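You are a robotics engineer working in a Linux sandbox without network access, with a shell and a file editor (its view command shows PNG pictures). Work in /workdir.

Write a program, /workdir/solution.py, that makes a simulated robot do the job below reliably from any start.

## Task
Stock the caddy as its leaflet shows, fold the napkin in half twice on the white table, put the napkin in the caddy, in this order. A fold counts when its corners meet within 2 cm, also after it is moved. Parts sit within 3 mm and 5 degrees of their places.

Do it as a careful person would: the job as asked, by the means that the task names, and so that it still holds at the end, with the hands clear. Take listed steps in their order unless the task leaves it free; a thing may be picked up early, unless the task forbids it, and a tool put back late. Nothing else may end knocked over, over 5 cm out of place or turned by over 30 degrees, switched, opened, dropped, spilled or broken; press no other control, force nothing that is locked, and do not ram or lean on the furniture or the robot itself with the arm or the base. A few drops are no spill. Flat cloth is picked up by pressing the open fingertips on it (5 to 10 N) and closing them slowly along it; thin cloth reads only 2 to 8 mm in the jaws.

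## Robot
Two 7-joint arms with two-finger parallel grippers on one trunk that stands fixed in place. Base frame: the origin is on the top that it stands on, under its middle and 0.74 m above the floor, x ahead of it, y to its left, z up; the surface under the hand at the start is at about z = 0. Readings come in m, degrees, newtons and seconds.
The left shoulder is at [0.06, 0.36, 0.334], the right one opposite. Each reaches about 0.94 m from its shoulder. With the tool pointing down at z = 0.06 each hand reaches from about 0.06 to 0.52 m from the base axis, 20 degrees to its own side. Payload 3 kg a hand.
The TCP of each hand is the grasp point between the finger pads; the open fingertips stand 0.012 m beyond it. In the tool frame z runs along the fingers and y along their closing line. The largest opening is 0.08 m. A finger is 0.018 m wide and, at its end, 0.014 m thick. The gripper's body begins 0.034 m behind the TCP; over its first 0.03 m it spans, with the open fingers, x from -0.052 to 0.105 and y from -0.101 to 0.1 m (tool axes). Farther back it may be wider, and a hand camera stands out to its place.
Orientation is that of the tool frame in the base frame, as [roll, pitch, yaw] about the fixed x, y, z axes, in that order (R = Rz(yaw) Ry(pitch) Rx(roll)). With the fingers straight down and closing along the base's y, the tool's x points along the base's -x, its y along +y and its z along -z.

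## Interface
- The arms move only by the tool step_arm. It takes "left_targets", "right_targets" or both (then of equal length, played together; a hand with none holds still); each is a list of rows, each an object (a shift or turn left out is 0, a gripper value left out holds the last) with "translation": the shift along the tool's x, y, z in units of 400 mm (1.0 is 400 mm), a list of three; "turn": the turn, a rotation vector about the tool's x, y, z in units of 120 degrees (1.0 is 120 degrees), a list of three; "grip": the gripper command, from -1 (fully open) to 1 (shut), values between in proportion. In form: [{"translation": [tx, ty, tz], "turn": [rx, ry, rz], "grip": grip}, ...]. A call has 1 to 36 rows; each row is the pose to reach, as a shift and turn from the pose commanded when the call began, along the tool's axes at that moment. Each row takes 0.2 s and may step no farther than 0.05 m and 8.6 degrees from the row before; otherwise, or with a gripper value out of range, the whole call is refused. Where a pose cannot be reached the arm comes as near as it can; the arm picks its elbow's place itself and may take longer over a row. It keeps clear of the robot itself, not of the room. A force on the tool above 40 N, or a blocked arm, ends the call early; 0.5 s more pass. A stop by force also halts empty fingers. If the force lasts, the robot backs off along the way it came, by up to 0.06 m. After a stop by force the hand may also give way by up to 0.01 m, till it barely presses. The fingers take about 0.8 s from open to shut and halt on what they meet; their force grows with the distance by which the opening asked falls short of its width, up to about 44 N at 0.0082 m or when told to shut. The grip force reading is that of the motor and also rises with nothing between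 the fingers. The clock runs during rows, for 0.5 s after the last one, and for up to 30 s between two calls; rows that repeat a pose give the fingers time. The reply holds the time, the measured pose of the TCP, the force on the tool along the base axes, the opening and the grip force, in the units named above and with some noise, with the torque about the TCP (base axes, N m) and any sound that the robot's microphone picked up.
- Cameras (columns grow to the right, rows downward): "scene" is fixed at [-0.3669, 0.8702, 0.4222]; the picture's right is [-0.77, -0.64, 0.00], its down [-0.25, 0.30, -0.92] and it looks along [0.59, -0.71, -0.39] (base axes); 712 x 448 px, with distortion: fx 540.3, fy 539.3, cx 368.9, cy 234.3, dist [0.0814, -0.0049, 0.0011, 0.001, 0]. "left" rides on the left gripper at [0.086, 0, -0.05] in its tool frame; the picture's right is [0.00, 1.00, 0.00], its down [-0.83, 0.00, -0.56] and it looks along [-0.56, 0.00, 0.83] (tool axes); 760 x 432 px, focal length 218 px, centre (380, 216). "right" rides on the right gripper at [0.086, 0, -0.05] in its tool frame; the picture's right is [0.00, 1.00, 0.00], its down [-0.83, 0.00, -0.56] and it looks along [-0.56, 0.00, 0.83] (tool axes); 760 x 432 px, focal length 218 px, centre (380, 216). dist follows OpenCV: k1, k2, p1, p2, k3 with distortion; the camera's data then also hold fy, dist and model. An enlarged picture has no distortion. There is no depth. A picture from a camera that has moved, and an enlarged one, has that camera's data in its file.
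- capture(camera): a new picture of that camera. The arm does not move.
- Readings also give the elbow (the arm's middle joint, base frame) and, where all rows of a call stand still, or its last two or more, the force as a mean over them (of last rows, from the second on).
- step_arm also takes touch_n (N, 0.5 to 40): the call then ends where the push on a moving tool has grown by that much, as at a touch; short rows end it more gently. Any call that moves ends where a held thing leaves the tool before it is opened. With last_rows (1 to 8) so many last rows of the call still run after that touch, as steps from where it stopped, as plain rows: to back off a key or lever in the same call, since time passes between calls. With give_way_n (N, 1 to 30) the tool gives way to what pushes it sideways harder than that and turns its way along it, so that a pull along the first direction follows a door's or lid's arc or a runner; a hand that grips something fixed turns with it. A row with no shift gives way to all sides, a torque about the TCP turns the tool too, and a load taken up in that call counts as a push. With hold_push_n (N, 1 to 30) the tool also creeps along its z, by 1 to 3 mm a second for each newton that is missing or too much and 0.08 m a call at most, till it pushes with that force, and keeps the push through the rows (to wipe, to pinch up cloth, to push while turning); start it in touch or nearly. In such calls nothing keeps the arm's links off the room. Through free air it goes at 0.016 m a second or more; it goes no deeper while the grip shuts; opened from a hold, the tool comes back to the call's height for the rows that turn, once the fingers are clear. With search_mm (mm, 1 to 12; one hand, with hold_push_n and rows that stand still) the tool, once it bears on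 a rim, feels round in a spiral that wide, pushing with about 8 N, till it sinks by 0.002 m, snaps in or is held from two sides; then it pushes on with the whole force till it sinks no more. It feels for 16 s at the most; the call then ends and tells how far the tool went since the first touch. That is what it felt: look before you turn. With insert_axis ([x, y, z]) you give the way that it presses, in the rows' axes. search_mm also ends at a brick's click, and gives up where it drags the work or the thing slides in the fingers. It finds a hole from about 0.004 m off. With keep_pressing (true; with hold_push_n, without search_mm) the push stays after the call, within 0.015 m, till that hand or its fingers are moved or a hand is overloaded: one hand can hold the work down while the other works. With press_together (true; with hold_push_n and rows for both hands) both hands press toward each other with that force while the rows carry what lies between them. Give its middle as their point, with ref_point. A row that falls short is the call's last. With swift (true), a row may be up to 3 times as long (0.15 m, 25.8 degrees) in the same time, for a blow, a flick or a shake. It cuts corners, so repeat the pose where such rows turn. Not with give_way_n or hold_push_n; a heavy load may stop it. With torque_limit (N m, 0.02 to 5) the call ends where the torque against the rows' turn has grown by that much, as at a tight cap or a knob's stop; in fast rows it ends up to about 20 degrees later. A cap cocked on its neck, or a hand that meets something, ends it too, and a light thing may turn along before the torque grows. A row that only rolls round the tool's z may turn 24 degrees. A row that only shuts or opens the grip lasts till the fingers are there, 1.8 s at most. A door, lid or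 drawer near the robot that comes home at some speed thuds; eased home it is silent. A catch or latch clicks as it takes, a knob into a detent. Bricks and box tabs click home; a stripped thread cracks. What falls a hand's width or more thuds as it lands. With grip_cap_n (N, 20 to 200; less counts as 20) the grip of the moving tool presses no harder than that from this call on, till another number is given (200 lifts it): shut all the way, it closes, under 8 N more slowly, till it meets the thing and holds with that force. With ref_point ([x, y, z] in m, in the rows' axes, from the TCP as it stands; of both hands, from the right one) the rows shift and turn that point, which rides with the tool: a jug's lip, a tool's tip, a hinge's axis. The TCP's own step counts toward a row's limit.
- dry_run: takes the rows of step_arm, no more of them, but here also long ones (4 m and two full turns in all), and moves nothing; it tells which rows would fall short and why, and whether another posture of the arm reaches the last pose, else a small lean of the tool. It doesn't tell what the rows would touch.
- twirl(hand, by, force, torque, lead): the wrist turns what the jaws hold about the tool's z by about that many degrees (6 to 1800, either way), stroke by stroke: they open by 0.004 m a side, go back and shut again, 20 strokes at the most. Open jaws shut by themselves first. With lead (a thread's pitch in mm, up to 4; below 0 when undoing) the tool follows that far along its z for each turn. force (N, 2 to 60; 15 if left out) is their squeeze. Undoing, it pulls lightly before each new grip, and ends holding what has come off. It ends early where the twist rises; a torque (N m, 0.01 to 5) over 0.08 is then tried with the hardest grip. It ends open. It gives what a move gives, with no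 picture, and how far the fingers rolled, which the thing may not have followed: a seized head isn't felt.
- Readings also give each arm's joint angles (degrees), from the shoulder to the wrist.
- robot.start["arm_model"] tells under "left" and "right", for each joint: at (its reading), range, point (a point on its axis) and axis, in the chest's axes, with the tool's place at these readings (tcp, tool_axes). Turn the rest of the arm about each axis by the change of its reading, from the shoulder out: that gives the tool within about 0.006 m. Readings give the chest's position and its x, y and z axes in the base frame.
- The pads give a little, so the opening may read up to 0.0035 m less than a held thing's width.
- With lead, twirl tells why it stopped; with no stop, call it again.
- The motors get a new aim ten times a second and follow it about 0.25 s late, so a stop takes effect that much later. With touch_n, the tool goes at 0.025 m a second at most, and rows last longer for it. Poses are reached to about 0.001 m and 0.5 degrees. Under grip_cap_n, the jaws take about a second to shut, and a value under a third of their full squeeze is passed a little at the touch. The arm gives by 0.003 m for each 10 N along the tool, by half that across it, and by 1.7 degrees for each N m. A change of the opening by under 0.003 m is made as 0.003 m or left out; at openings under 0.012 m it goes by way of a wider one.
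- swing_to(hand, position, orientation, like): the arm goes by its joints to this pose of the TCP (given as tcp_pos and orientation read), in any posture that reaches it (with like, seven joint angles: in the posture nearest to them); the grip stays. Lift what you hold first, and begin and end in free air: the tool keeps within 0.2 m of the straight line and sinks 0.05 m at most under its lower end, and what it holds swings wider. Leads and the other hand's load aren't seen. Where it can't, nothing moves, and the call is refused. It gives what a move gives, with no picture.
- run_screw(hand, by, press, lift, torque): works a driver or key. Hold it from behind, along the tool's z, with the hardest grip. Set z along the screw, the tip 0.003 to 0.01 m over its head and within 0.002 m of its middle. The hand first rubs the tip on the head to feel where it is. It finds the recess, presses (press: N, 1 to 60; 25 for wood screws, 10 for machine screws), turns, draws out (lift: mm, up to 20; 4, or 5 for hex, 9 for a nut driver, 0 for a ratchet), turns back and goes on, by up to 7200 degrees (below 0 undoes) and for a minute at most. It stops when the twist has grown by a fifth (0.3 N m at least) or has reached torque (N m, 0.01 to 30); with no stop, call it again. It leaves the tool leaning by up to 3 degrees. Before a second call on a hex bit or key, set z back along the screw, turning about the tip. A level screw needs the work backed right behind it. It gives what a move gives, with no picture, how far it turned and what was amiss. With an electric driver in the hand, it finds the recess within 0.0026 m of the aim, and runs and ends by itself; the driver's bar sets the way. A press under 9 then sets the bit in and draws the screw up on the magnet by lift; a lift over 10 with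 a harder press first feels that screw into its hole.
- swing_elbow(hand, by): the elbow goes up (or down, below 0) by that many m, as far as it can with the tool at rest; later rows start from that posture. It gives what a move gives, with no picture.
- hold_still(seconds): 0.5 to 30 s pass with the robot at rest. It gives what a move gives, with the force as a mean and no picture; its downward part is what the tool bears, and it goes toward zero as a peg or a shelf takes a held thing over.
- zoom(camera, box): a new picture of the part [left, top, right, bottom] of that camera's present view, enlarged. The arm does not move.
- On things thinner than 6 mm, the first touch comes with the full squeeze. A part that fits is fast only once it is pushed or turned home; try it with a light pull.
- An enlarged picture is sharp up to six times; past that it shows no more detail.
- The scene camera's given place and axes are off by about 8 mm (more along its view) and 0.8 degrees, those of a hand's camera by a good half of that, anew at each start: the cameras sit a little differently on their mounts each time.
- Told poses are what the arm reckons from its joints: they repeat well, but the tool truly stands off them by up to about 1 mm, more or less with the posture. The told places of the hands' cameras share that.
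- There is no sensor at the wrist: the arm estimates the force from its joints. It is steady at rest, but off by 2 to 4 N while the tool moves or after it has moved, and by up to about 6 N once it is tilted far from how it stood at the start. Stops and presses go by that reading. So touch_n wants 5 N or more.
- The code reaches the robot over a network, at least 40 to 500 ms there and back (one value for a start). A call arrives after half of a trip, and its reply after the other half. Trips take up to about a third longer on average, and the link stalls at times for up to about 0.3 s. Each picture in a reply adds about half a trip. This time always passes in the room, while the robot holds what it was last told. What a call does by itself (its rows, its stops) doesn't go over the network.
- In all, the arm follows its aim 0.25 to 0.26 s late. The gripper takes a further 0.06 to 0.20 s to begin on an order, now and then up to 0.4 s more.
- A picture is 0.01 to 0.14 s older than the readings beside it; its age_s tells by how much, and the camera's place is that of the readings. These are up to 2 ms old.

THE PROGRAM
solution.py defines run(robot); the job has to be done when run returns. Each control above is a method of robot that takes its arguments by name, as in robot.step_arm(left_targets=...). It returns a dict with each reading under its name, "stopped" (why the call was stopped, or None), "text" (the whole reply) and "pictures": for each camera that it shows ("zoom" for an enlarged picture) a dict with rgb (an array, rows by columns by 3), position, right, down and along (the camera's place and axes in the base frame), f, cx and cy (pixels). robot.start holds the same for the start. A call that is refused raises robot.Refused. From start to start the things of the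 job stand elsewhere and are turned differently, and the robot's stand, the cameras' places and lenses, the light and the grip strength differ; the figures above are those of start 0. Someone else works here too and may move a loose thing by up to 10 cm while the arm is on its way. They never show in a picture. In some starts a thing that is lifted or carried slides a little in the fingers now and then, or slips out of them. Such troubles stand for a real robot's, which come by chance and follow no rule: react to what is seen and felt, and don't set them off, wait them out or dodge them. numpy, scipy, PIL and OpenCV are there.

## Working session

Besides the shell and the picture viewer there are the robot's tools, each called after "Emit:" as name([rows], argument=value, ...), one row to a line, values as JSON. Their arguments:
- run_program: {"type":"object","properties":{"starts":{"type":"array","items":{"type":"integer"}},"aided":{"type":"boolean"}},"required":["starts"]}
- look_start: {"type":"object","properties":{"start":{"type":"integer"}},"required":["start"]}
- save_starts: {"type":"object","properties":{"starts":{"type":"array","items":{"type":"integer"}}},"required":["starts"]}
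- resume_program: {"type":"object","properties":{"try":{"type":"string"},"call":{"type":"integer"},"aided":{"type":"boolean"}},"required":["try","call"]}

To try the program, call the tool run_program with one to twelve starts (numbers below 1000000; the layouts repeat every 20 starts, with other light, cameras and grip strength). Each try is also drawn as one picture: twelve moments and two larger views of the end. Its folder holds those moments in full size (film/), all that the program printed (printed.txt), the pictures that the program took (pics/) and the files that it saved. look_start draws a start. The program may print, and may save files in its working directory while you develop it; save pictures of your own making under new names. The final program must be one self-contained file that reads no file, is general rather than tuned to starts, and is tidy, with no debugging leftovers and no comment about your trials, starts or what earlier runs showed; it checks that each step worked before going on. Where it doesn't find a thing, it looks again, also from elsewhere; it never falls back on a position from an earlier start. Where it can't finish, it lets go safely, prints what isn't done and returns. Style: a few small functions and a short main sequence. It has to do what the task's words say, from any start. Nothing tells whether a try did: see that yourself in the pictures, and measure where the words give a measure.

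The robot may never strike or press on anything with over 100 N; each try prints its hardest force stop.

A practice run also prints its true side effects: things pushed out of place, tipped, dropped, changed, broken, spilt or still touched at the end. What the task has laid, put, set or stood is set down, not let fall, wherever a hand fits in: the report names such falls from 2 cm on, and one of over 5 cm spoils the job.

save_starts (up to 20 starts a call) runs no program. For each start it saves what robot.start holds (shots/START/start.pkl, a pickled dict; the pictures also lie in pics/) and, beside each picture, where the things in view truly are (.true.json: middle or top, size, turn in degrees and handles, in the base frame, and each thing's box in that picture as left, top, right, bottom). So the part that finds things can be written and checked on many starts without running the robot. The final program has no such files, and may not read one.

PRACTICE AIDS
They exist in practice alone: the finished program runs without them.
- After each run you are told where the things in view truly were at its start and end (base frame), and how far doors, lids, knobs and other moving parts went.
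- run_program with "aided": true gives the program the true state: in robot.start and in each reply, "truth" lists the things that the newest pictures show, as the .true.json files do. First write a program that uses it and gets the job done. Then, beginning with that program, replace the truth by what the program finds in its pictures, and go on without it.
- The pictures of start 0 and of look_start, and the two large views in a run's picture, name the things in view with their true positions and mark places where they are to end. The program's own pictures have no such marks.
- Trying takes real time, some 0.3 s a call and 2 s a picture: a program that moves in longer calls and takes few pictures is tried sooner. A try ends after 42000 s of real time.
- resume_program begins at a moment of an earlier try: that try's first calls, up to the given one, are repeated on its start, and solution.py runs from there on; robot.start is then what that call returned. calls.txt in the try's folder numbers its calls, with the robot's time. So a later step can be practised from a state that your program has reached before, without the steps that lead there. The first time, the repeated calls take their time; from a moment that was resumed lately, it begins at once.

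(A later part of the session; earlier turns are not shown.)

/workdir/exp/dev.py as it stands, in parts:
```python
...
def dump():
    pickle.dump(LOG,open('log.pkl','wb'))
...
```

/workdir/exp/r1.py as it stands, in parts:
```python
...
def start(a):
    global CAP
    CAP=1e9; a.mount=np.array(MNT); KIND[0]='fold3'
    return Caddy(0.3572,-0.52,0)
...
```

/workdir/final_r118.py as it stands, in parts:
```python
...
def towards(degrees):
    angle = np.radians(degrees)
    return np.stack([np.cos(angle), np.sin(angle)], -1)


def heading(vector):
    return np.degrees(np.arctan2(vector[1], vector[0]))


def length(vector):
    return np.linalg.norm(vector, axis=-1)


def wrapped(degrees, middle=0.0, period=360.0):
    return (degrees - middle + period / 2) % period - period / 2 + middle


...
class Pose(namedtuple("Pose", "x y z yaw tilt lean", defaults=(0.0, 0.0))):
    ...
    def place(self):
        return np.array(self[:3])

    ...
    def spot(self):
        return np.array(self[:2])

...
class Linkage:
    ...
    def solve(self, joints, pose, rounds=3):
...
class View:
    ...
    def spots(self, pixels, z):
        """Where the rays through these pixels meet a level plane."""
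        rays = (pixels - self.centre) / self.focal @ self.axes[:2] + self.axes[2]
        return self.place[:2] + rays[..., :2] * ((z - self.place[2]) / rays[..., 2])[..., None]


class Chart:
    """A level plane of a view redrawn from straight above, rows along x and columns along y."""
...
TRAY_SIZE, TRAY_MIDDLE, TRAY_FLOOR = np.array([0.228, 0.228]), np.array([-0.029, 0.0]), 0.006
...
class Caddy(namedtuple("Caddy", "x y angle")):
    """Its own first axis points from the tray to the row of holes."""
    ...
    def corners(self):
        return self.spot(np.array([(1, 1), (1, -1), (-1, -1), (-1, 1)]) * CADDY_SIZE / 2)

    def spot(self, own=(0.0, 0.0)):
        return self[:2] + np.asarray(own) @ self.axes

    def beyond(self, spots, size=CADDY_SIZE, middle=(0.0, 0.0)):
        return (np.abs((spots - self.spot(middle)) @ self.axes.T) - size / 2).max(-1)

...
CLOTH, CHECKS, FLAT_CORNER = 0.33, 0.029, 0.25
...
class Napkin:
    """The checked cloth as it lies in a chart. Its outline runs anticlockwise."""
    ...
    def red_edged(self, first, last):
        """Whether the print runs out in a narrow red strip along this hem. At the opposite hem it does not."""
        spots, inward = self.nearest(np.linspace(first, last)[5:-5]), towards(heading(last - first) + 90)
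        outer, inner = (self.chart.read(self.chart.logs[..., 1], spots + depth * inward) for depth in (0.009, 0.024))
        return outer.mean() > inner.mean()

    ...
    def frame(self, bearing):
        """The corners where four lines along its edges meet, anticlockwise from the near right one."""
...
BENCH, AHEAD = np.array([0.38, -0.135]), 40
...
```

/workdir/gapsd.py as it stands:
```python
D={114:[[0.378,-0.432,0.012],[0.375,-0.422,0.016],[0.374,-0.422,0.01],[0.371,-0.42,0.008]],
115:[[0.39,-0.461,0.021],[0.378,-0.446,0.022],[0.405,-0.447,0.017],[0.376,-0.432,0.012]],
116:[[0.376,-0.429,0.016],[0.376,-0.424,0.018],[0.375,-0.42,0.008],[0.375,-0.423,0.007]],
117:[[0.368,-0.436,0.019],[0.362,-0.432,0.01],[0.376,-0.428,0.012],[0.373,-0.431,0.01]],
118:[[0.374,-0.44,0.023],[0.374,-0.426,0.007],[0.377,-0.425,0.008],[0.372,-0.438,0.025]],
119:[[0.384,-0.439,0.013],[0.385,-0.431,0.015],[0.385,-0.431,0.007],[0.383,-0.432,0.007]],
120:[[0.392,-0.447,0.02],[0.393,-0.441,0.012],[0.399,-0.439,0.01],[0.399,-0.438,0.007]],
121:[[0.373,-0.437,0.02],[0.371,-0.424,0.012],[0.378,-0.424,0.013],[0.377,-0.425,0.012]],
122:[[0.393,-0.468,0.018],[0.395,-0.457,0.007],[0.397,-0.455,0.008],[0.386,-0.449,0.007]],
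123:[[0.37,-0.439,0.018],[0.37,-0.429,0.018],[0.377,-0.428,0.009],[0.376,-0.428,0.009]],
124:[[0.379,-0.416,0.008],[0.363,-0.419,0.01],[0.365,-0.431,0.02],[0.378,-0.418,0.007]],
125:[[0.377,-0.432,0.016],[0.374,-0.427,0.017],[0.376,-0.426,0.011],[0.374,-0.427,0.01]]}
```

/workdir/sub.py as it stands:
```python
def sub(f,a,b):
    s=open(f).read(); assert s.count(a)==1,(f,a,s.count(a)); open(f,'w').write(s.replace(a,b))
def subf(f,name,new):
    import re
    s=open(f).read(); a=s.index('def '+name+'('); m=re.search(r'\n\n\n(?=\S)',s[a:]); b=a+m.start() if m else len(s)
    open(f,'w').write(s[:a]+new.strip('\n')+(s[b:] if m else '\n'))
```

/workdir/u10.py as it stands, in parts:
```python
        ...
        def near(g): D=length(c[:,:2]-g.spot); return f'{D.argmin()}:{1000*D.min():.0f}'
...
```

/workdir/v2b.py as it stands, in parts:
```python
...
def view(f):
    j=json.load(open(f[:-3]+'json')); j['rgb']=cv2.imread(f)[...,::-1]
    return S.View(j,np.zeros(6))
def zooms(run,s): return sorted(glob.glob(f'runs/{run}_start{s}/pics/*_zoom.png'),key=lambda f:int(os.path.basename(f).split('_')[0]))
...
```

View /workdir/view/m.jpg

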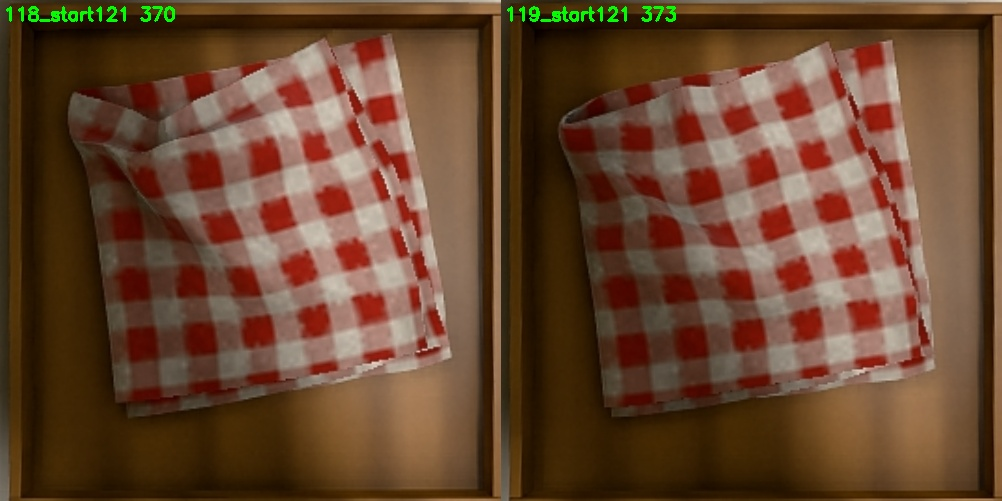

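View /workdir/runs/119_start121/film.png

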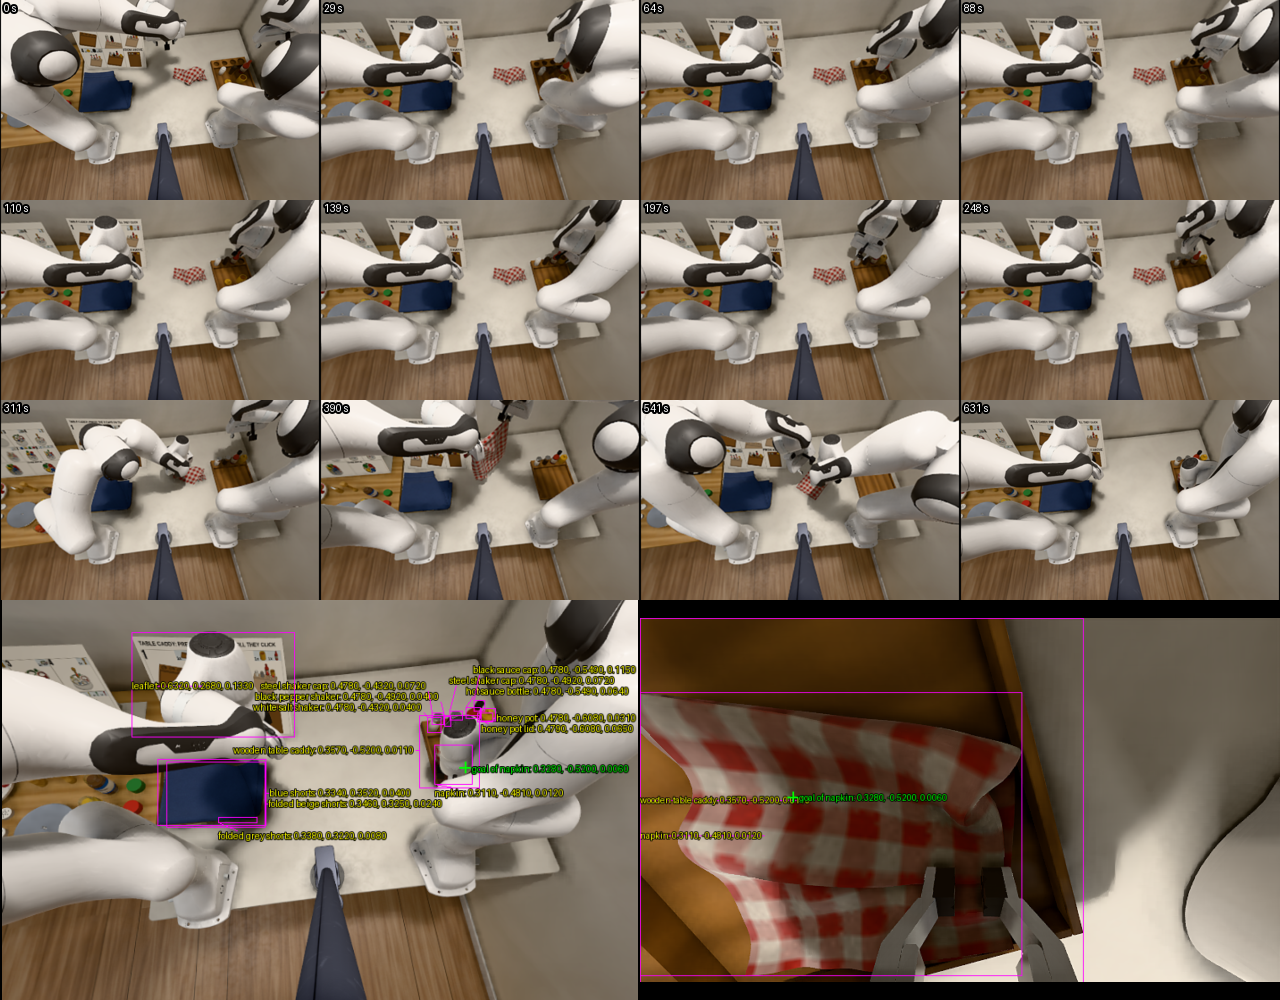

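```bash
cd /workdir; cat u13.py; cat > b1.py <<'E'
import numpy as np, pickle, glob, itertools
from gapsd import D
rows=[]
for run in ('109','112','116'):
    for d in sorted(glob.glob(f'runs/{run}_start*')):
        try: M=pickle.load(open(d+'/meta.pkl','rb'))
        except: continue
        def cs(m):
            t=[t for t in (m[3] or []) if t['name']=='napkin']
            return np.array(t[0]['own_corners']) if t else None
        for i,m in enumerate(M):
            if m[1]=='tray' and M[i-1][1]!='tray':
                c=cs(m); pre=[cs(x) for x in M[:i] if x[1]=='fold3'][-1]; f1=[cs(x) for x in M[:i] if x[1]=='fold1'][-1]
                o=np.argsort(f1[:,1]); top=o[:2]; bot=o[2:]
                top=top[np.argsort(f1[top,2])]; bot=bot[np.argsort(f1[bot,2])]
                order=[top[0],top[1],bot[1],bot[0]]   # ply 4 (top) .. ply 1
                rows.append((d[5:],order,c[order],pre[order],f1[order]))
for k,c in D.items():
    c=np.array(c); o=np.argsort(-c[:,2]); rows.append((f'118_{k}',list(o),c[o],None,None))
def mx(c): return 1e3*max(np.linalg.norm(a-b) for a,b in itertools.combinations(c,2))
for n,o,c,pre,f1 in rows:
    ref=c[2:].mean(0)
    print(n.ljust(13),[int(x) for x in o],'max %2.0f'%mx(c),'pre %2.0f'%(mx(pre) if pre is not None else 0),str(np.round(1e3*(c-ref)).astype(int).tolist()).replace(', ',','))
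pickle.dump(rows,open('rows.pkl','wb'))
R=[r for r in rows if not r[0].startswith('109') and mx(r[2])<40]
for dy in range(-2,13,2):
    print(dy,[ '%.1f/%d'%(np.mean(v:=[mx(r[2]+np.outer([1,1,0,0],[dx/1e3,dy/1e3,0])) for r in R]),sum(np.array(v)>19.5)) for dx in (-2,0,2,4,6)],len(R))
E
python3 b1.py
```

```text
from an import *
# ply offsets (Tl,Tr,Br relative to Bl); u = outward over the brushed end, v = outward over the long open side
T={'fold2':[],'tray':[]}
for run in sys.argv[1].split(','):
    S=states(run)
    for st in sorted({s[0] for s in S}):
        seq=[(k,c) for s,j,k,pf,now,c in S if s==st and c is not None]; idx=None
        for i,(k,c) in enumerate(seq):
            if k=='hang1':
                a=(seq[i-1][1][:,:2]-BENCH)@BENCH_AXES.T; far=a[:,0]>a[:,0].mean(); left=a[:,1]>a[:,1].mean()
                idx=[np.flatnonzero((far==f)&(left==l))[0] for f,l in((1,1),(0,1),(0,0),(1,0))]; out=None
            if idx is None: continue
            q=c[idx]; f=lambda a,b:'(%3.0f %3.0f)'%tuple(1000*(a-b)[:2]@np.array([u,v]).T)
            if k=='fold2' and seq[i-1][0]!='fold2':
                p=seq[i-1][1][idx]; u=towards(heading(p[0]-p[3])); v=towards(heading(u)-90)
                if u@BENCH_AXES[1]<0: idx=None; continue
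                out=f'{st} {idx[0]} T-B'+f(p[1],p[0])+f(p[2],p[3])
            if out and (k=='tray' or k=='fold2' and seq[i-1][0]!='fold2'):
                if k=='tray': u=np.array([0,1.]); v=np.array([1.,0])
                out+=f' |{k[:4]} '+''.join(f(q[n],q[0]) for n in(1,2,3))+' z'+str(np.round(1000*(q[:,2]-0.006*(k=='tray'))).astype(int))+' max %.0f'%(1000*cdist(q,q).max())
                r=np.c_[(q-q[0])[:,:2]@np.array([u,v]).T,q[:,2]]
                if run=='108': r[2:,:2]+=(0.002,0.004)
                T[k].append(r)
                if k=='tray': print(out); out=None
for k,R in T.items():
    R=1000*np.array(R); print(k,len(R),'mean',R.mean(0)[1:,:2].round(1).tolist())
    for du in(0,3,5,7,9):
        print('  du',du,*['dv%d: %.1f/%.1f/%.1f'%(dv,np.mean(m:=[cdist(x,x).max() for x in R+np.array([[0,0,0],[0,0,0],[du,dv,0],[du,dv,0]])]),np.std(m),max(m)) for dv in(-2,0,2,4)])
109_start79   [2, 1, 0, 3] max 15 pre 14 [[5,-9,10],[-5,-3,7],[-1,2,1],[1,-2,0]]
109_start80   [2, 1, 0, 3] max 17 pre 15 [[-5,-8,14],[-3,-9,14],[-1,2,1],[1,-2,0]]
109_start82   [1, 0, 2, 3] max 18 pre 13 [[-7,-7,1],[-4,-13,1],[-1,5,1],[1,-5,-1]]
109_start83   [2, 3, 0, 1] max 14 pre 14 [[-4,-7,10],[-7,-3,12],[1,1,1],[-1,-1,0]]
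109_start84   [0, 1, 2, 3] max 16 pre 17 [[1,-11,10],[-7,-9,11],[-1,2,1],[1,-2,-1]]
109_start86   [0, 1, 2, 3] max 18 pre 21 [[-7,-12,10],[-11,-3,7],[1,2,1],[-1,-2,-1]]
109_start88   [0, 1, 2, 3] max 16 pre 18 [[-6,-10,10],[-7,-3,0],[-1,2,1],[1,-2,-1]]
112_start101  [0, 3, 2, 1] max 18 pre 20 [[7,4,14],[3,8,1],[2,1,1],[-2,-1,0]]
112_start91   [1, 2, 0, 3] max 137 pre 137 [[-84,-103,30],[-8,-1,7],[1,2,0],[-1,-2,1]]
112_start92   [0, 1, 2, 3] max 11 pre 12 [[-2,-7,7],[-1,1,5],[-1,1,0],[1,-1,0]]
112_start93   [0, 1, 2, 3] max 12 pre 13 [[-4,-6,7],[-9,1,1],[0,3,1],[0,-3,-1]]
112_start94   [2, 1, 0, 3] max 18 pre 19 [[-1,-5,18],[-2,0,1],[2,2,1],[-2,-2,0]]
112_start95   [2, 1, 3, 0] max 14 pre 13 [[-4,-10,8],[-3,-2,10],[2,2,1],[-2,-2,-1]]
112_start96   [2, 1, 0, 3] max 18 pre 15 [[-5,-13,12],[-5,-5,10],[0,1,1],[0,-1,-1]]
112_start99   [3, 2, 0, 1] max 31 pre 25 [[-10,-25,14],[1,0,10],[-2,1,0],[2,-1,0]]
116_start102  [2, 3, 0, 1] max 14 pre 12 [[-2,-8,10],[-4,1,3],[1,-2,1],[-1,2,-1]]
116_start103  [0, 3, 2, 1] max 18 pre 14 [[1,-11,12],[1,-3,8],[0,-2,1],[0,2,0]]
116_start104  [0, 3, 2, 1] max 15 pre 14 [[1,-9,12],[-1,-3,10],[0,0,1],[0,0,0]]
116_start105  [0, 3, 2, 1] max 19 pre 14 [[-5,-11,12],[-12,-11,10],[1,1,1],[-1,-1,0]]
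116_start106  [0, 3, 2, 1] max 27 pre 29 [[-5,17,8],[-8,26,0],[1,1,1],[-1,-1,0]]
116_start108  [0, 1, 2, 3] max 16 pre 15 [[5,-8,12],[-3,-7,14],[1,1,1],[-1,-1,0]]
116_start110  [0, 1, 2, 3] max 11 pre 16 [[1,-8,8],[-2,1,8],[1,1,1],[-1,-1,0]]
116_start111  [2, 1, 0, 3] max 20 pre 16 [[-5,-12,10],[-15,-6,0],[4,1,1],[-4,-1,-2]]
116_start112  [1, 0, 2, 3] max 13 pre 14 [[-4,2,8],[3,-8,2],[2,-2,1],[-2,2,-1]]
116_start113  [0, 1, 2, 3] max 16 pre 16 [[-4,-13,8],[-6,-3,7],[1,2,2],[-1,-2,-2]]
118_114       [1, 0, 2, 3] max 14 pre  0 [[3,-1,7],[6,-11,3],[2,-1,1],[-2,1,-1]]
118_115       [1, 0, 2, 3] max 33 pre  0 [[-13,-7,7],[-1,-22,7],[15,-8,3],[-15,8,-3]]
118_116       [1, 0, 2, 3] max 12 pre  0 [[1,-3,10],[1,-8,8],[0,2,1],[0,-2,0]]
118_117       [0, 2, 1, 3] max 15 pre  0 [[1,-5,9],[9,4,2],[-6,-1,0],[6,1,0]]
118_118       [3, 0, 2, 1] max 22 pre  0 [[-4,-13,18],[-2,-15,16],[2,1,1],[-2,-1,0]]
118_119       [1, 0, 2, 3] max 10 pre  0 [[1,1,8],[0,-8,6],[1,1,0],[-1,-1,0]]
118_120       [0, 1, 2, 3] max 17 pre  0 [[-7,-9,12],[-6,-3,3],[0,-1,1],[0,1,-2]]
118_121       [0, 2, 1, 3] max 16 pre  0 [[-1,-13,8],[4,1,1],[-3,1,0],[3,-1,0]]
118_122       [0, 2, 1, 3] max 23 pre  0 [[3,-15,11],[7,-2,1],[5,-4,0],[-5,4,0]]
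118_123       [0, 1, 2, 3] max 16 pre  0 [[-7,-11,9],[-7,-1,9],[1,0,0],[-1,0,0]]
118_124       [2, 1, 0, 3] max 24 pre  0 [[-14,-14,12],[-16,-2,3],[1,1,1],[-1,-1,0]]
118_125       [1, 0, 2, 3] max  8 pre  0 [[-1,-1,7],[2,-6,6],[1,1,1],[-1,-1,0]]
-2 ['18.7/11', '18.4/10', '18.4/7', '18.7/8', '19.2/12'] 29
0 ['17.6/8', '17.3/7', '17.3/6', '17.5/7', '18.1/10'] 29
2 ['16.8/7', '16.5/6', '16.5/7', '16.7/7', '17.2/7'] 29
4 ['16.5/6', '16.1/6', '16.0/7', '16.3/7', '16.8/7'] 29
6 ['16.5/6', '16.1/5', '16.1/4', '16.2/6', '16.6/7'] 29
8 ['17.0/6', '16.6/5', '16.4/5', '16.5/5', '16.9/7'] 29
10 ['17.7/6', '17.3/5', '17.1/6', '17.2/6', '17.6/6'] 29
12 ['18.7/9', '18.3/7', '18.1/6', '18.1/6', '18.5/6'] 29
```

```bash
cd /workdir; cat an.py | head -40; cat > b2.py <<'E'
import numpy as np, pickle, glob, itertools, os
from v2b import *
ds=[]
for run in ('108','109','112','116'):
    for d in sorted(glob.glob(f'runs/{run}_start*')):
        try: M=pickle.load(open(d+'/meta.pkl','rb')); L=pickle.load(open(d+'/log.pkl','rb'))
        except: continue
        fs=sorted(glob.glob(d+'/pics/*_zoom.png'),key=lambda f:int(os.path.basename(f).split('_')[0]))
        zi=[i+1 for i,l in enumerate(L) if l[0]=='zoom']
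        if len(fs)!=len(zi): print('mismatch',d,len(fs),len(zi)); continue
        F=dict(zip(zi,fs))
        def cs(m):
            t=[t for t in (m[3] or []) if t['name']=='napkin']
            return np.array(t[0]['own_corners']) if t else None
        for i,m in enumerate(M):
            if m[1]=='tray' and M[i-1][1]!='tray' and m[0] in F:
                g=lambda k,j=-1:[(F[x[0]],cs(x)) for x in M[:i] if x[1]==k and x[0] in F][j]
                try: ds.append(dict(name=d[5:],tray=(F[m[0]],cs(m)),pre=g('fold3'),strip=g('fold1'),strip0=g('fold1',-2),flat=g('spread')))
                except IndexError: print('skip',d)
for k,c in D.items():
    fs=zooms(118,k); ds.append(dict(name=f'118_start{k}',tray=(fs[-5],np.array(c)),pre=(fs[-6],None),strip=(fs[-12],None),strip0=(fs[-13],None),flat=(fs[-14],None)))
pickle.dump(ds,open('ds.pkl','wb')); print(len(ds),[d['name'] for d in ds])
E
python3 b2.py
```

```text
from sq import *
import sys,os
class Fake(Arms):
    def __init__(s,now):
        s.now=now; s.links=LK; s.failed_spots=[]; s.mount=np.zeros(6)
def states(run):
    """all cloth looks: (start, index, napkin, readings, true corners)"""
    f=f'view/states_{run}.pkl'
    if not os.path.exists(f):
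        out=[]
        for d in sorted(glob.glob(f'runs/{run}_*')):
            if not os.path.exists(d+'/meta.pkl'): continue
            L=pickle.load(open(d+'/log.pkl','rb')); M=pickle.load(open(d+'/meta.pkl','rb')); s=int(d.split('start')[1])
            for j,(m,(k,p,pf,tr)) in enumerate([x for x in zip(M,metas(d)) if x[1][0]!='survey']):
                t=[t for t in tr or [] if t['name']=='napkin']
                now={a:b for a,b in L[m[0]-1][2].items() if a!='truth'}
                out.append((s,j,k,pf,now,np.array(t[0]['own_corners']) if t else None))
        pickle.dump(out,open(f,'wb'))
    return pickle.load(open(f,'rb'))
def napk(s,pf): return Napkin(Chart(View(loadpic(pf),np.array(MOUNTS.get(s,[0]*6),float)),BENCH,0.3,0.002))
def pic(n,c,label,gs=(),tips=False,size=240,crop=None):
    im=np.ascontiguousarray(n.chart.rgb.astype(np.uint8))
    for g in gs: drawg(im,n.chart,g,(0,200,0))
    if tips:
        for t in n.tips: cv2.putText(im,'%.2f'%t.merit,px(n.chart,t.spot+0.02*towards(t.inward+180)),0,0.45,(0,0,0),1)
    if c is not None:
        for i,q in enumerate(c): cv2.circle(im,px(n.chart,q),3,(0,0,255),-1); cv2.putText(im,str(i),px(n.chart,q),0,0.55,(0,0,255),2)
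    cv2.putText(im,label,(3,im.shape[0]-8),0,0.6,(0,90,0),2)
    return cv2.resize(im,(size,size),interpolation=cv2.INTER_AREA)
def save(ims,n=8):
    ims=list(ims)
    while len(ims)%n: ims.append(ims[0]*0+255)
    cv2.imwrite('view/m.jpg',np.vstack([np.hstack(ims[i:i+n]) for i in range(0,len(ims),n)])[...,::-1])
if __name__=='__main__':
    ims=[]
    for s,j,k,pf,now,c in states(sys.argv[1]):
        a=Fake(now)
        if a.gap('left')<0.01 and length(a.pose('left').spot-ANCHOR)<0.01:
            n=napk(s,pf); ims.append(pic(n,c,f'{s}/{j}',[next_corner(a,n)],True))
    print(len(ims)); lo=int(sys.argv[2]); save(ims[lo:lo+56])
skip runs/108_start66
skip runs/108_start67
skip runs/108_start68
skip runs/108_start69
skip runs/108_start70
skip runs/108_start71
skip runs/108_start72
skip runs/108_start73
skip runs/108_start74
skip runs/108_start75
skip runs/108_start76
skip runs/108_start77
38 ['108_start73', '109_start79', '109_start80', '109_start82', '109_start83', '109_start84', '109_start86', '109_start88', '112_start101', '112_start91', '112_start92', '112_start93', '112_start94', '112_start95', '112_start96', '112_start99', '116_start102', '116_start103', '116_start104', '116_start105', '116_start106', '116_start108', '116_start110', '116_start111', '116_start112', '116_start113', '118_start114', '118_start115', '118_start116', '118_start117', '118_start118', '118_start119', '118_start120', '118_start121', '118_start122', '118_start123', '118_start124', '118_start125']
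```

```bash
cd /workdir && cat > b3.py <<'E'
import pickle
from v2b import *
from final_r118 import *
ds=pickle.load(open('ds.pkl','rb')); caddy=Caddy(0.3572,-0.52,0)
def tray(f):
    middle = caddy.spot(TRAY_MIDDLE)
    chart = Chart(view(f), middle, 0.2, TRAY_FLOOR + 0.004, 0.002)
    return Napkin(chart, caddy.beyond(chart.grid, np.array([0.16, 0.34]), (0.172, 0)) > 0, 0.18)
def bench_(f): return Napkin(Chart(view(f), BENCH, 0.3, 0.002))
def top_corner(n,corners,red):
    k=corners[:,1].argmin(); tip=corners[k-2]; out=heading(tip-corners[k])
    mid=tip-0.068*towards(out); w=np.exp(-(length(n.spots-mid)/0.03)**2)*(length(n.spots-mid)<0.04)
    sh=(n.shade-np.average(n.shade,weights=w))*w; keep=w>0
    normals,offs,ph=[],[],[]
    for side in (-45,45):
        ns=towards(out+side+np.arange(-20,21,1.))
        waves=-sh[keep]@np.exp(2j*np.pi/CHECKS*(n.spots[keep]-mid)@ns.T)
        b=np.abs(waves).argmax(); line=np.angle(waves[b])/(2*np.pi)*CHECKS
        edge=(tip-mid)@ns[b]
        normals.append(ns[b]); offs.append(wrapped(line+(0.029 if red else 0.015),edge-0.007,CHECKS)); ph.append(offs[-1]-edge)
    return mid+np.linalg.solve(normals,offs),np.array(normals),tip,ph
def mx(c,k=3): return 1e3*cdist(c[:,:k],c[:,:k]).max()
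if __name__=='__main__':
  ims=[]
  for d in ds[1:]:
    n=bench_(d['flat'][0]); q=n.frame(AHEAD); red=not n.red_edged(*q[1:3]); ok=n.red_edged(*q[1:3])==n.red_edged(*q[2:])
    s=d['name'].ljust(13)+f' red {int(red)} ok {int(ok)}'
    for kind in ('pre','tray'):
        f,c=d[kind]; n=tray(f) if kind=='tray' else bench_(f); q=n.frame(0 if kind=='tray' else AHEAD)
        T,N,tip,ph=top_corner(n,q,red)
        rel=(n.outline-T)@N.T; near=rel[(rel>-0.025).all(1)]
        s+=f' | {kind} ph {np.round(1e3*np.array(ph)).astype(int)} ext {np.round(1e3*near.max(0)).astype(int)} {1e3*length(np.maximum(near.max(0),0)):.0f}'+(f' TRUE {mx(c):.0f} xy {mx(c,2):.0f}' if c is not None else '')
        if kind=='tray':
            ch=Chart(view(f),tip-0.02,0.06,0.01,0.0005); im=ch.rgb[...,::-1].astype(np.uint8).copy()
            cv2.circle(im,tuple(map(int,((T-ch.origin)/ch.step)[::-1])),4,(0,255,0),1); cv2.putText(im,d['name'][9:]+' %.0f'%mx(c),(3,18),0,0.6,(0,255,0),2); ims.append(im)
    print(s)
  while len(ims)%8: ims.append(0*ims[0])
  cv2.imwrite('view/m.jpg',np.vstack([np.hstack(ims[i:i+8]) for i in range(0,len(ims),8)]))
E
python3 b3.py
```

```text
109_start79   red 0 ok 1 | pre ph [6 2] ext [-4  0] 0 TRUE 14 xy 9 | tray ph [ 6 -2] ext [-6  3] 3 TRUE 15 xy 12
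109_start80   red 0 ok 1 | pre ph [-3  3] ext [ 6 -1] 6 TRUE 15 xy 7 | tray ph [ -5 -19] ext [ 6 32] 32 TRUE 17 xy 10
109_start82   red 1 ok 1 | pre ph [3 1] ext [-1  2] 2 TRUE 13 xy 13 | tray ph [-1 -6] ext [0 9] 9 TRUE 18 xy 18
109_start83   red 0 ok 1 | pre ph [-1  1] ext [2 3] 3 TRUE 14 xy 6 | tray ph [-4 -4] ext [3 6] 7 TRUE 14 xy 9
109_start84   red 1 ok 1 | pre ph [2 0] ext [0 1] 1 TRUE 17 xy 13 | tray ph [-2  2] ext [0 0] 0 TRUE 16 xy 12
109_start86   red 1 ok 1 | pre ph [ 2 -7] ext [0 7] 7 TRUE 21 xy 14 | tray ph [-2 -5] ext [3 7] 8 TRUE 18 xy 16
109_start88   red 1 ok 1 | pre ph [ 2 -2] ext [0 4] 4 TRUE 18 xy 14 | tray ph [-1  0] ext [4 3] 5 TRUE 16 xy 13
112_start101  red 1 ok 1 | pre ph [2 0] ext [2 1] 2 TRUE 20 xy 12 | tray ph [2 0] ext [-1 -1] 0 TRUE 18 xy 10
112_start91   red 1 ok 0 | pre ph [  6 -12] ext [ 9 12] 15 TRUE 137 xy 136 | tray ph [-13 -18] ext [15 20] 25 TRUE 137 xy 134
112_start92   red 1 ok 1 | pre ph [-4 -1] ext [4 3] 5 TRUE 12 xy 9 | tray ph [-2 -5] ext [0 7] 7 TRUE 11 xy 8
112_start93   red 1 ok 1 | pre ph [ 2 -3] ext [1 3] 3 TRUE 13 xy 11 | tray ph [-2  0] ext [1 3] 3 TRUE 12 xy 10
112_start94   red 0 ok 1 | pre ph [3 2] ext [-2  2] 2 TRUE 19 xy 12 | tray ph [6 6] ext [-6 -5] 0 TRUE 18 xy 7
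112_start95   red 0 ok 1 | pre ph [-1  2] ext [2 0] 2 TRUE 13 xy 7 | tray ph [-2 -3] ext [-1  4] 4 TRUE 14 xy 12
112_start96   red 0 ok 1 | pre ph [-2  0] ext [2 3] 3 TRUE 15 xy 11 | tray ph [-3 -4] ext [5 7] 8 TRUE 18 xy 15
112_start99   red 1 ok 0 | pre ph [  1 -18] ext [ 1 26] 26 TRUE 25 xy 24 | tray ph [-11 -16] ext [10 22] 25 TRUE 31 xy 27
116_start102  red 0 ok 1 | pre ph [6 2] ext [-3  0] 0 TRUE 12 xy 8 | tray ph [ 3 -2] ext [1 4] 4 TRUE 14 xy 9
116_start103  red 1 ok 1 | pre ph [-1 -2] ext [3 4] 5 TRUE 14 xy 6 | tray ph [ 0 -8] ext [1 6] 6 TRUE 18 xy 13
116_start104  red 1 ok 1 | pre ph [ 0 -3] ext [2 6] 6 TRUE 14 xy 6 | tray ph [ 1 -1] ext [-1  3] 3 TRUE 15 xy 9
116_start105  red 1 ok 1 | pre ph [1 1] ext [2 1] 2 TRUE 14 xy 10 | tray ph [-1 -1] ext [4 3] 5 TRUE 19 xy 16
116_start106  red 1 ok 1 | pre ph [4 2] ext [-1 -2] 0 TRUE 29 xy 29 | tray ph [ 1 -1] ext [0 1] 1 TRUE 27 xy 27
116_start108  red 1 ok 1 | pre ph [ 2 -3] ext [2 2] 3 TRUE 15 xy 8 | tray ph [ 0 -6] ext [0 5] 5 TRUE 16 xy 10
116_start110  red 1 ok 1 | pre ph [ 1 -6] ext [1 7] 8 TRUE 16 xy 10 | tray ph [ 0 -7] ext [-1  8] 8 TRUE 11 xy 9
116_start111  red 0 ok 1 | pre ph [3 0] ext [-1  3] 3 TRUE 16 xy 14 | tray ph [-9 -9] ext [ 9 11] 14 TRUE 20 xy 20
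116_start112  red 1 ok 1 | pre ph [  3 -12] ext [ 3 13] 13 TRUE 14 xy 10 | tray ph [-1 -8] ext [3 9] 9 TRUE 13 xy 11
116_start113  red 1 ok 1 | pre ph [-1 -4] ext [5 8] 9 TRUE 16 xy 11 | tray ph [-1 -4] ext [4 7] 8 TRUE 16 xy 15
118_start114  red 1 ok 1 | pre ph [ 5 -6] ext [-1 10] 10 | tray ph [ 3 -6] ext [0 8] 8 TRUE 14 xy 14
118_start115  red 1 ok 1 | pre ph [-9 -8] ext [12 13] 18 | tray ph [-13 -18] ext [19 21] 28 TRUE 33 xy 33
118_start116  red 1 ok 1 | pre ph [ 2 -2] ext [0 5] 5 | tray ph [ 1 -4] ext [-2  5] 5 TRUE 12 xy 9
118_start117  red 1 ok 1 | pre ph [-1 -5] ext [3 5] 6 | tray ph [-6  0] ext [6 3] 7 TRUE 15 xy 15
118_start118  red 1 ok 1 | pre ph [-1 -3] ext [0 4] 4 | tray ph [-2 -2] ext [-1  2] 2 TRUE 22 xy 15
118_start119  red 1 ok 1 | pre ph [ 1 -9] ext [ 3 12] 12 | tray ph [ 1 -3] ext [-1  5] 5 TRUE 10 xy 8
118_start120  red 1 ok 1 | pre ph [-1 -6] ext [5 5] 7 | tray ph [-4  1] ext [4 2] 4 TRUE 17 xy 11
118_start121  red 1 ok 1 | pre ph [ 4 -2] ext [-1  2] 2 | tray ph [ 0 -2] ext [5 5] 7 TRUE 16 xy 14
118_start122  red 1 ok 1 | pre ph [ 4 -8] ext [1 6] 6 | tray ph [ -1 -17] ext [ 2 13] 13 TRUE 23 xy 20
118_start123  red 1 ok 1 | pre ph [-4 -3] ext [4 4] 5 | tray ph [ 1 -1] ext [-4  2] 2 TRUE 16 xy 13
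118_start124  red 0 ok 1 | pre ph [5 0] ext [-2  1] 1 | tray ph [-11  -6] ext [14 10] 17 TRUE 24 xy 21
118_start125  red 1 ok 1 | pre ph [ 1 -6] ext [1 7] 7 | tray ph [-1 -3] ext [-1  4] 4 TRUE 8 xy 6
```

View /workdir/view/m.jpg

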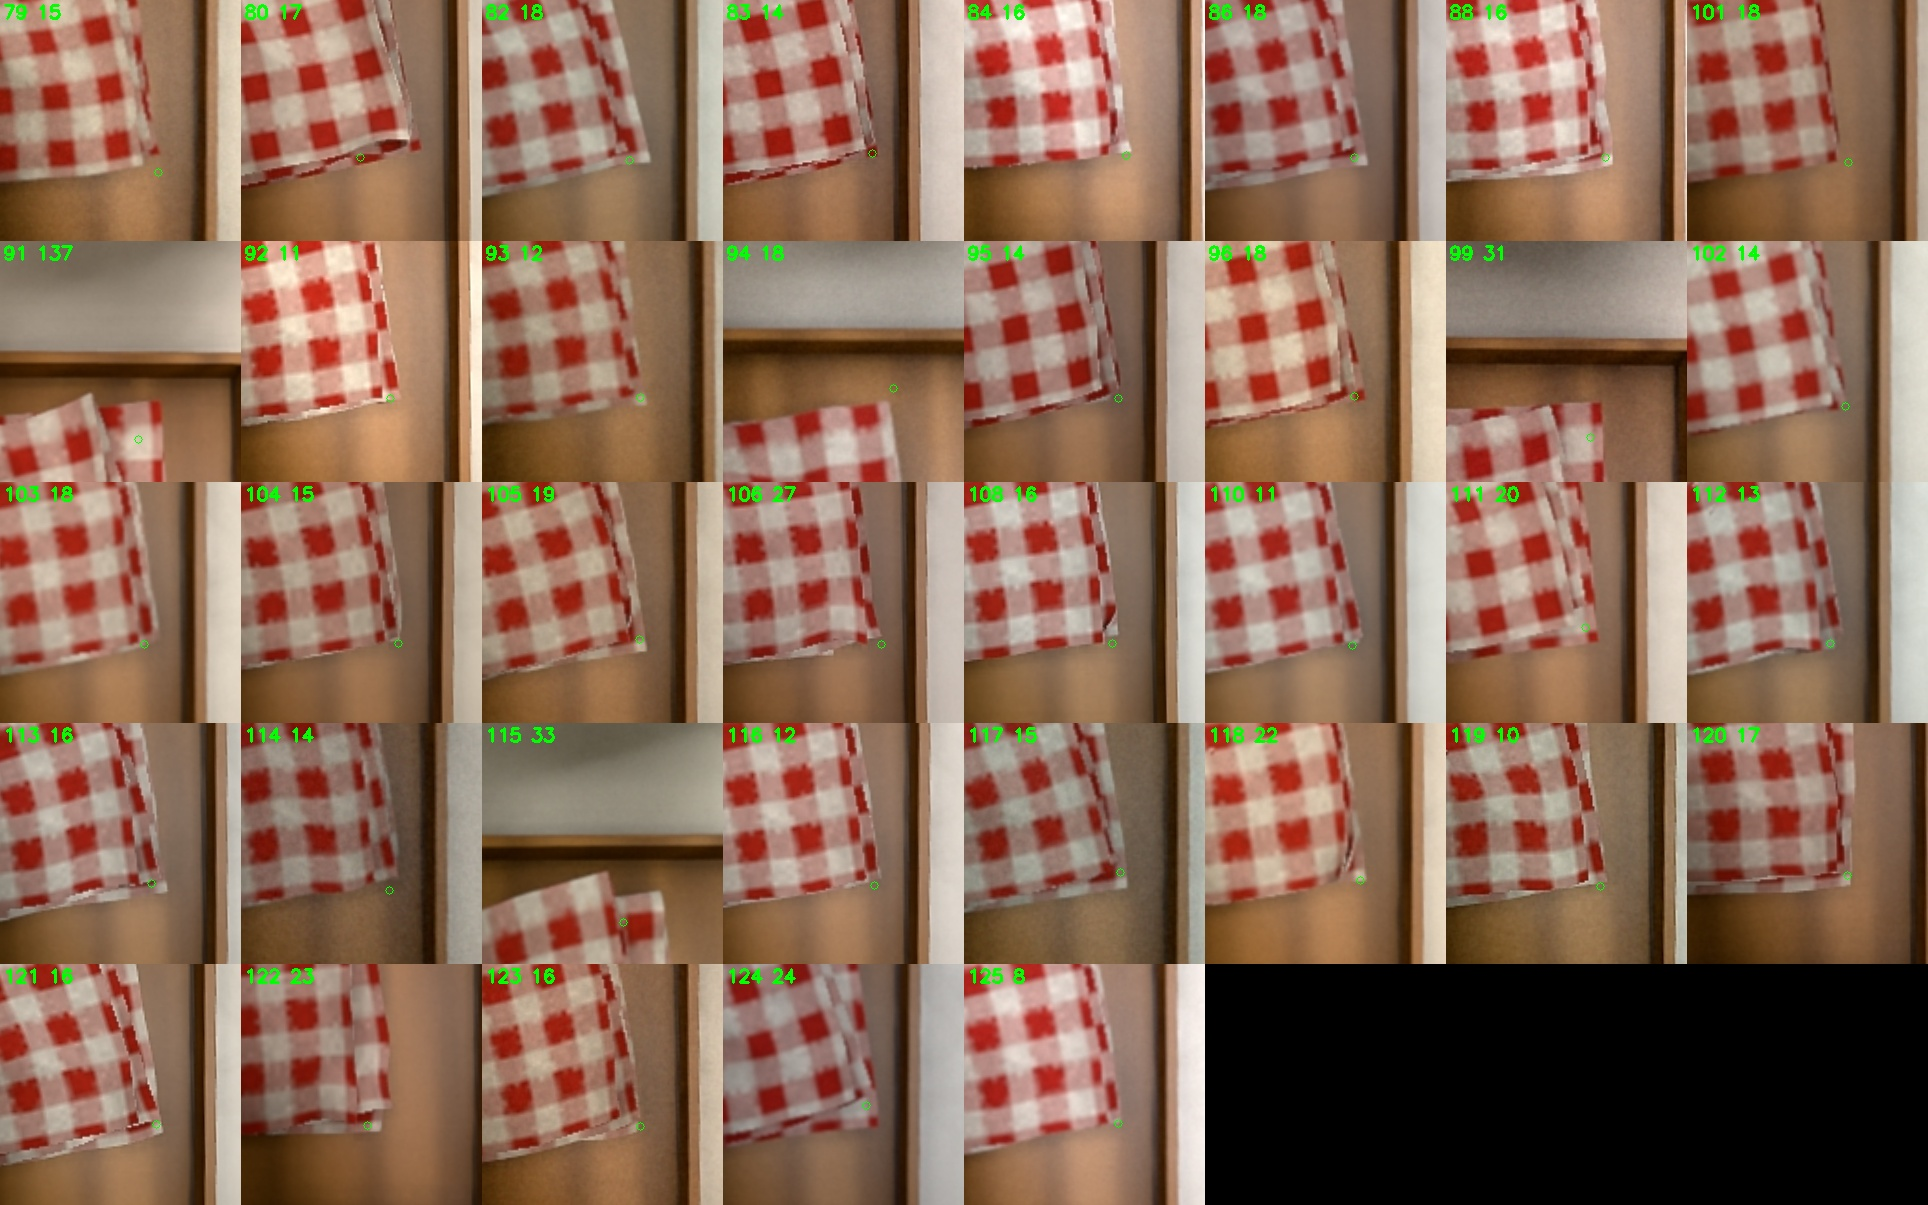

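```bash
cd /workdir && python3 - <<'E'
from sub import *
sub('b3.py',"k=corners[:,1].argmin();","k=0;")
sub('b3.py',"edge-0.007,CHECKS","edge-0.005,CHECKS")
sub('b3.py',"s+=f' | {kind} ph {np.round(1e3*np.array(ph)).astype(int)} ext","s+=f' | {kind} len {1e3*length(q[2:].mean(0)-q[:2].mean(0)):.0f} {1e3*length(q[1:3].mean(0)-q[[0,3]].mean(0)):.0f} k{q[:,1].argmin()} ext")
E
python3 b3.py; grep -c "T fetch" runs/10[89]_*/printed.txt runs/11[26]_*/printed.txt | grep -v ":0"; grep -h TROUBLE runs/109_*/printed.txt runs/11[26]_*/printed.txt | sort | uniq -c | sort -rn
```

```text
109_start79   red 0 ok 1 | pre len 163 164 k0 ext [-4  0] 0 TRUE 14 xy 9 | tray len 161 157 k0 ext [-6  3] 3 TRUE 15 xy 12
109_start80   red 0 ok 1 | pre len 166 169 k0 ext [ 6 -1] 6 TRUE 15 xy 7 | tray len 162 165 k0 ext [ 6 32] 32 TRUE 17 xy 10
109_start82   red 1 ok 1 | pre len 167 164 k0 ext [-1  2] 2 TRUE 13 xy 13 | tray len 159 162 k0 ext [0 9] 9 TRUE 18 xy 18
109_start83   red 0 ok 1 | pre len 170 171 k0 ext [2 3] 3 TRUE 14 xy 6 | tray len 168 168 k0 ext [3 6] 7 TRUE 14 xy 9
109_start84   red 1 ok 1 | pre len 167 168 k0 ext [0 1] 1 TRUE 17 xy 13 | tray len 156 162 k0 ext [0 0] 0 TRUE 16 xy 12
109_start86   red 1 ok 1 | pre len 170 166 k0 ext [0 7] 7 TRUE 21 xy 14 | tray len 160 161 k0 ext [3 7] 8 TRUE 18 xy 16
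109_start88   red 1 ok 1 | pre len 171 165 k0 ext [0 4] 4 TRUE 18 xy 14 | tray len 158 161 k0 ext [4 3] 5 TRUE 16 xy 13
112_start101  red 1 ok 1 | pre len 168 170 k0 ext [2 1] 2 TRUE 20 xy 12 | tray len 165 166 k0 ext [-1 -1] 0 TRUE 18 xy 10
112_start91   red 1 ok 0 | pre len 163 163 k0 ext [ 9 12] 15 TRUE 137 xy 136 | tray len 169 158 k1 ext [19 18] 27 TRUE 137 xy 134
112_start92   red 1 ok 1 | pre len 173 167 k0 ext [4 3] 5 TRUE 12 xy 9 | tray len 158 163 k0 ext [0 7] 7 TRUE 11 xy 8
112_start93   red 1 ok 1 | pre len 170 167 k0 ext [1 3] 3 TRUE 13 xy 11 | tray len 154 161 k0 ext [1 3] 3 TRUE 12 xy 10
112_start94   red 0 ok 1 | pre len 164 170 k0 ext [-2  2] 2 TRUE 19 xy 12 | tray len 155 155 k1 ext [-1 -1] 0 TRUE 18 xy 7
112_start95   red 0 ok 1 | pre len 166 166 k0 ext [2 0] 2 TRUE 13 xy 7 | tray len 163 162 k0 ext [-1  4] 4 TRUE 14 xy 12
112_start96   red 0 ok 1 | pre len 173 170 k0 ext [2 3] 3 TRUE 15 xy 11 | tray len 166 164 k0 ext [5 7] 8 TRUE 18 xy 15
112_start99   red 1 ok 0 | pre len 170 170 k0 ext [ 1 26] 26 TRUE 25 xy 24 | tray len 168 164 k1 ext [0 0] 0 TRUE 31 xy 27
116_start102  red 0 ok 1 | pre len 166 166 k0 ext [-3  0] 0 TRUE 12 xy 8 | tray len 165 161 k0 ext [1 4] 4 TRUE 14 xy 9
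116_start103  red 1 ok 1 | pre len 170 173 k0 ext [3 4] 5 TRUE 14 xy 6 | tray len 161 167 k0 ext [1 6] 6 TRUE 18 xy 13
116_start104  red 1 ok 1 | pre len 172 170 k0 ext [2 6] 6 TRUE 14 xy 6 | tray len 158 165 k0 ext [-1  3] 3 TRUE 15 xy 9
116_start105  red 1 ok 1 | pre len 169 170 k0 ext [2 1] 2 TRUE 14 xy 10 | tray len 158 161 k0 ext [4 3] 5 TRUE 19 xy 16
116_start106  red 1 ok 1 | pre len 175 166 k0 ext [-1 -2] 0 TRUE 29 xy 29 | tray len 169 160 k0 ext [0 1] 1 TRUE 27 xy 27
116_start108  red 1 ok 1 | pre len 172 169 k0 ext [2 2] 3 TRUE 15 xy 8 | tray len 160 166 k0 ext [0 5] 5 TRUE 16 xy 10
116_start110  red 1 ok 1 | pre len 169 168 k0 ext [1 7] 8 TRUE 16 xy 10 | tray len 160 166 k0 ext [-1  8] 8 TRUE 11 xy 9
116_start111  red 0 ok 1 | pre len 169 168 k0 ext [-1  3] 3 TRUE 16 xy 14 | tray len 169 167 k0 ext [ 9 11] 14 TRUE 20 xy 20
116_start112  red 1 ok 1 | pre len 172 167 k0 ext [ 3 13] 13 TRUE 14 xy 10 | tray len 162 167 k0 ext [3 9] 9 TRUE 13 xy 11
116_start113  red 1 ok 1 | pre len 171 168 k0 ext [5 8] 9 TRUE 16 xy 11 | tray len 160 162 k0 ext [4 7] 8 TRUE 16 xy 15
118_start114  red 1 ok 1 | pre len 173 172 k0 ext [-1 10] 10 | tray len 161 168 k0 ext [0 8] 8 TRUE 14 xy 14
118_start115  red 1 ok 1 | pre len 166 167 k0 ext [12 13] 18 | tray len 162 160 k1 ext [ 6 -6] 6 TRUE 33 xy 33
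118_start116  red 1 ok 1 | pre len 168 168 k0 ext [0 5] 5 | tray len 157 163 k0 ext [-2  5] 5 TRUE 12 xy 9
118_start117  red 1 ok 1 | pre len 172 168 k0 ext [3 5] 6 | tray len 159 161 k0 ext [6 3] 7 TRUE 15 xy 15
118_start118  red 1 ok 1 | pre len 171 172 k0 ext [0 4] 4 | tray len 158 164 k0 ext [-1  2] 2 TRUE 22 xy 15
118_start119  red 1 ok 1 | pre len 175 172 k0 ext [ 3 12] 12 | tray len 161 168 k0 ext [-1  5] 5 TRUE 10 xy 8
118_start120  red 1 ok 1 | pre len 173 169 k0 ext [5 5] 7 | tray len 163 162 k0 ext [4 2] 4 TRUE 17 xy 11
118_start121  red 1 ok 1 | pre len 171 168 k0 ext [-1  2] 2 | tray len 158 161 k0 ext [5 5] 7 TRUE 16 xy 14
118_start122  red 1 ok 1 | pre len 172 171 k0 ext [1 6] 6 | tray len 154 161 k0 ext [ 2 13] 13 TRUE 23 xy 20
118_start123  red 1 ok 1 | pre len 163 162 k0 ext [4 4] 5 | tray len 153 157 k0 ext [-4  2] 2 TRUE 16 xy 13
118_start124  red 0 ok 1 | pre len 169 168 k0 ext [-2  1] 1 | tray len 171 167 k0 ext [14 10] 17 TRUE 24 xy 21
118_start125  red 1 ok 1 | pre len 169 167 k0 ext [1 7] 7 | tray len 160 165 k0 ext [-1  4] 4 TRUE 8 xy 6
runs/108_start66/printed.txt:3
runs/108_start67/printed.txt:3
runs/108_start68/printed.txt:3
runs/108_start69/printed.txt:3
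runs/108_start70/printed.txt:3
runs/108_start71/printed.txt:3
runs/108_start72/printed.txt:3
runs/108_start73/printed.txt:7
runs/108_start74/printed.txt:3
runs/108_start75/printed.txt:3
runs/108_start76/printed.txt:3
runs/108_start77/printed.txt:3
runs/109_start85/printed.txt:1
runs/109_start87/printed.txt:1
runs/109_start88/printed.txt:1
runs/112_start100/printed.txt:1
runs/112_start90/printed.txt:1
runs/112_start97/printed.txt:1
runs/112_start98/printed.txt:1
runs/116_start109/printed.txt:1
     76 TROUBLE the napkin cannot be handled where it lies
     15 TROUBLE the fingers have caught more than one ply
     14 TROUBLE the napkin is not between the fingers
     12 TROUBLE a move ended early: out of reach
      9 TROUBLE something is not where it should stand
      6 TROUBLE the sauce bottle slid in the fingers
      5 TROUBLE swing_to was refused: it found no way there; nothing moved
      4 TROUBLE the napkin would not lie open
      3 TROUBLE the napkin does not lie straight
      2 TROUBLE a move ended early: stopped in row 8 (right hand): the held thing left the tool; the commanded pose is now the measured one
      2 TROUBLE a move ended early: stopped in row 5 (right hand): the held thing left the tool; the commanded pose is now the measured one
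      1 TROUBLE the salt shaker slid in the fingers
      1 TROUBLE the salt shaker is not between the fingers
      1 TROUBLE the salt cap slid in the fingers
      1 TROUBLE the salt cap does not go into its place
      1 TROUBLE the honey pot lid does not go into its place
      1 TROUBLE a move ended early: stopped in row 7 (right hand): the held thing left the tool; the commanded pose is now the measured one
      1 TROUBLE a move ended early: stopped in row 6 (right hand): the held thing left the tool; the commanded pose is now the measured one
      1 TROUBLE a move ended early: stopped in row 13 (right hand): the held thing left the tool; the commanded pose is now the measured one
      1 TROUBLE a move ended early: stopped in row 10 (right hand): the held thing left the tool; the commanded pose is now the measured one
```

```bash
cd /workdir && cat > v4.py <<'E'
"""v4.py run start... : all overview pictures of final-build runs"""
from v2b import *
run=sys.argv[1]; rows=[]
for s in sys.argv[2:]:
    T=[float(l.split()[1]) for l in open(f'runs/{run}_start{s}/calls.txt') if l.split()[-1]=='zoom']; fs=zooms(run,s); cells=[]
    for f,t in zip(fs,T):
        v=view(f); ov=abs(v.place[1]+0.21)<0.02 and abs(v.place[2]-0.376)<0.02; tr=abs(v.place[1]+0.5)<0.02 and abs(v.place[2]-0.336)<0.01
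        if ov or tr:
            b=(S.Chart(v,S.BENCH,0.3,0.002,0.003) if ov else S.Chart(v,(0.328,-0.52),0.15,0.01,0.0015)).rgb[:200,:200,::-1].astype(np.uint8).copy()
            cv2.putText(b,f'{s} {t:.0f}',(3,16),0,0.5,(0,160,0),2); cells.append(b)
    while len(cells)%10: cells.append(0*cells[0])
    rows+=[np.hstack(cells[i:i+10]) for i in range(0,len(cells),10)]
cv2.imwrite('view/m.jpg',np.vstack(rows))
E
python3 v4.py 118 118 122 124
```

```text
(no output)
```

View /workdir/view/m.jpg

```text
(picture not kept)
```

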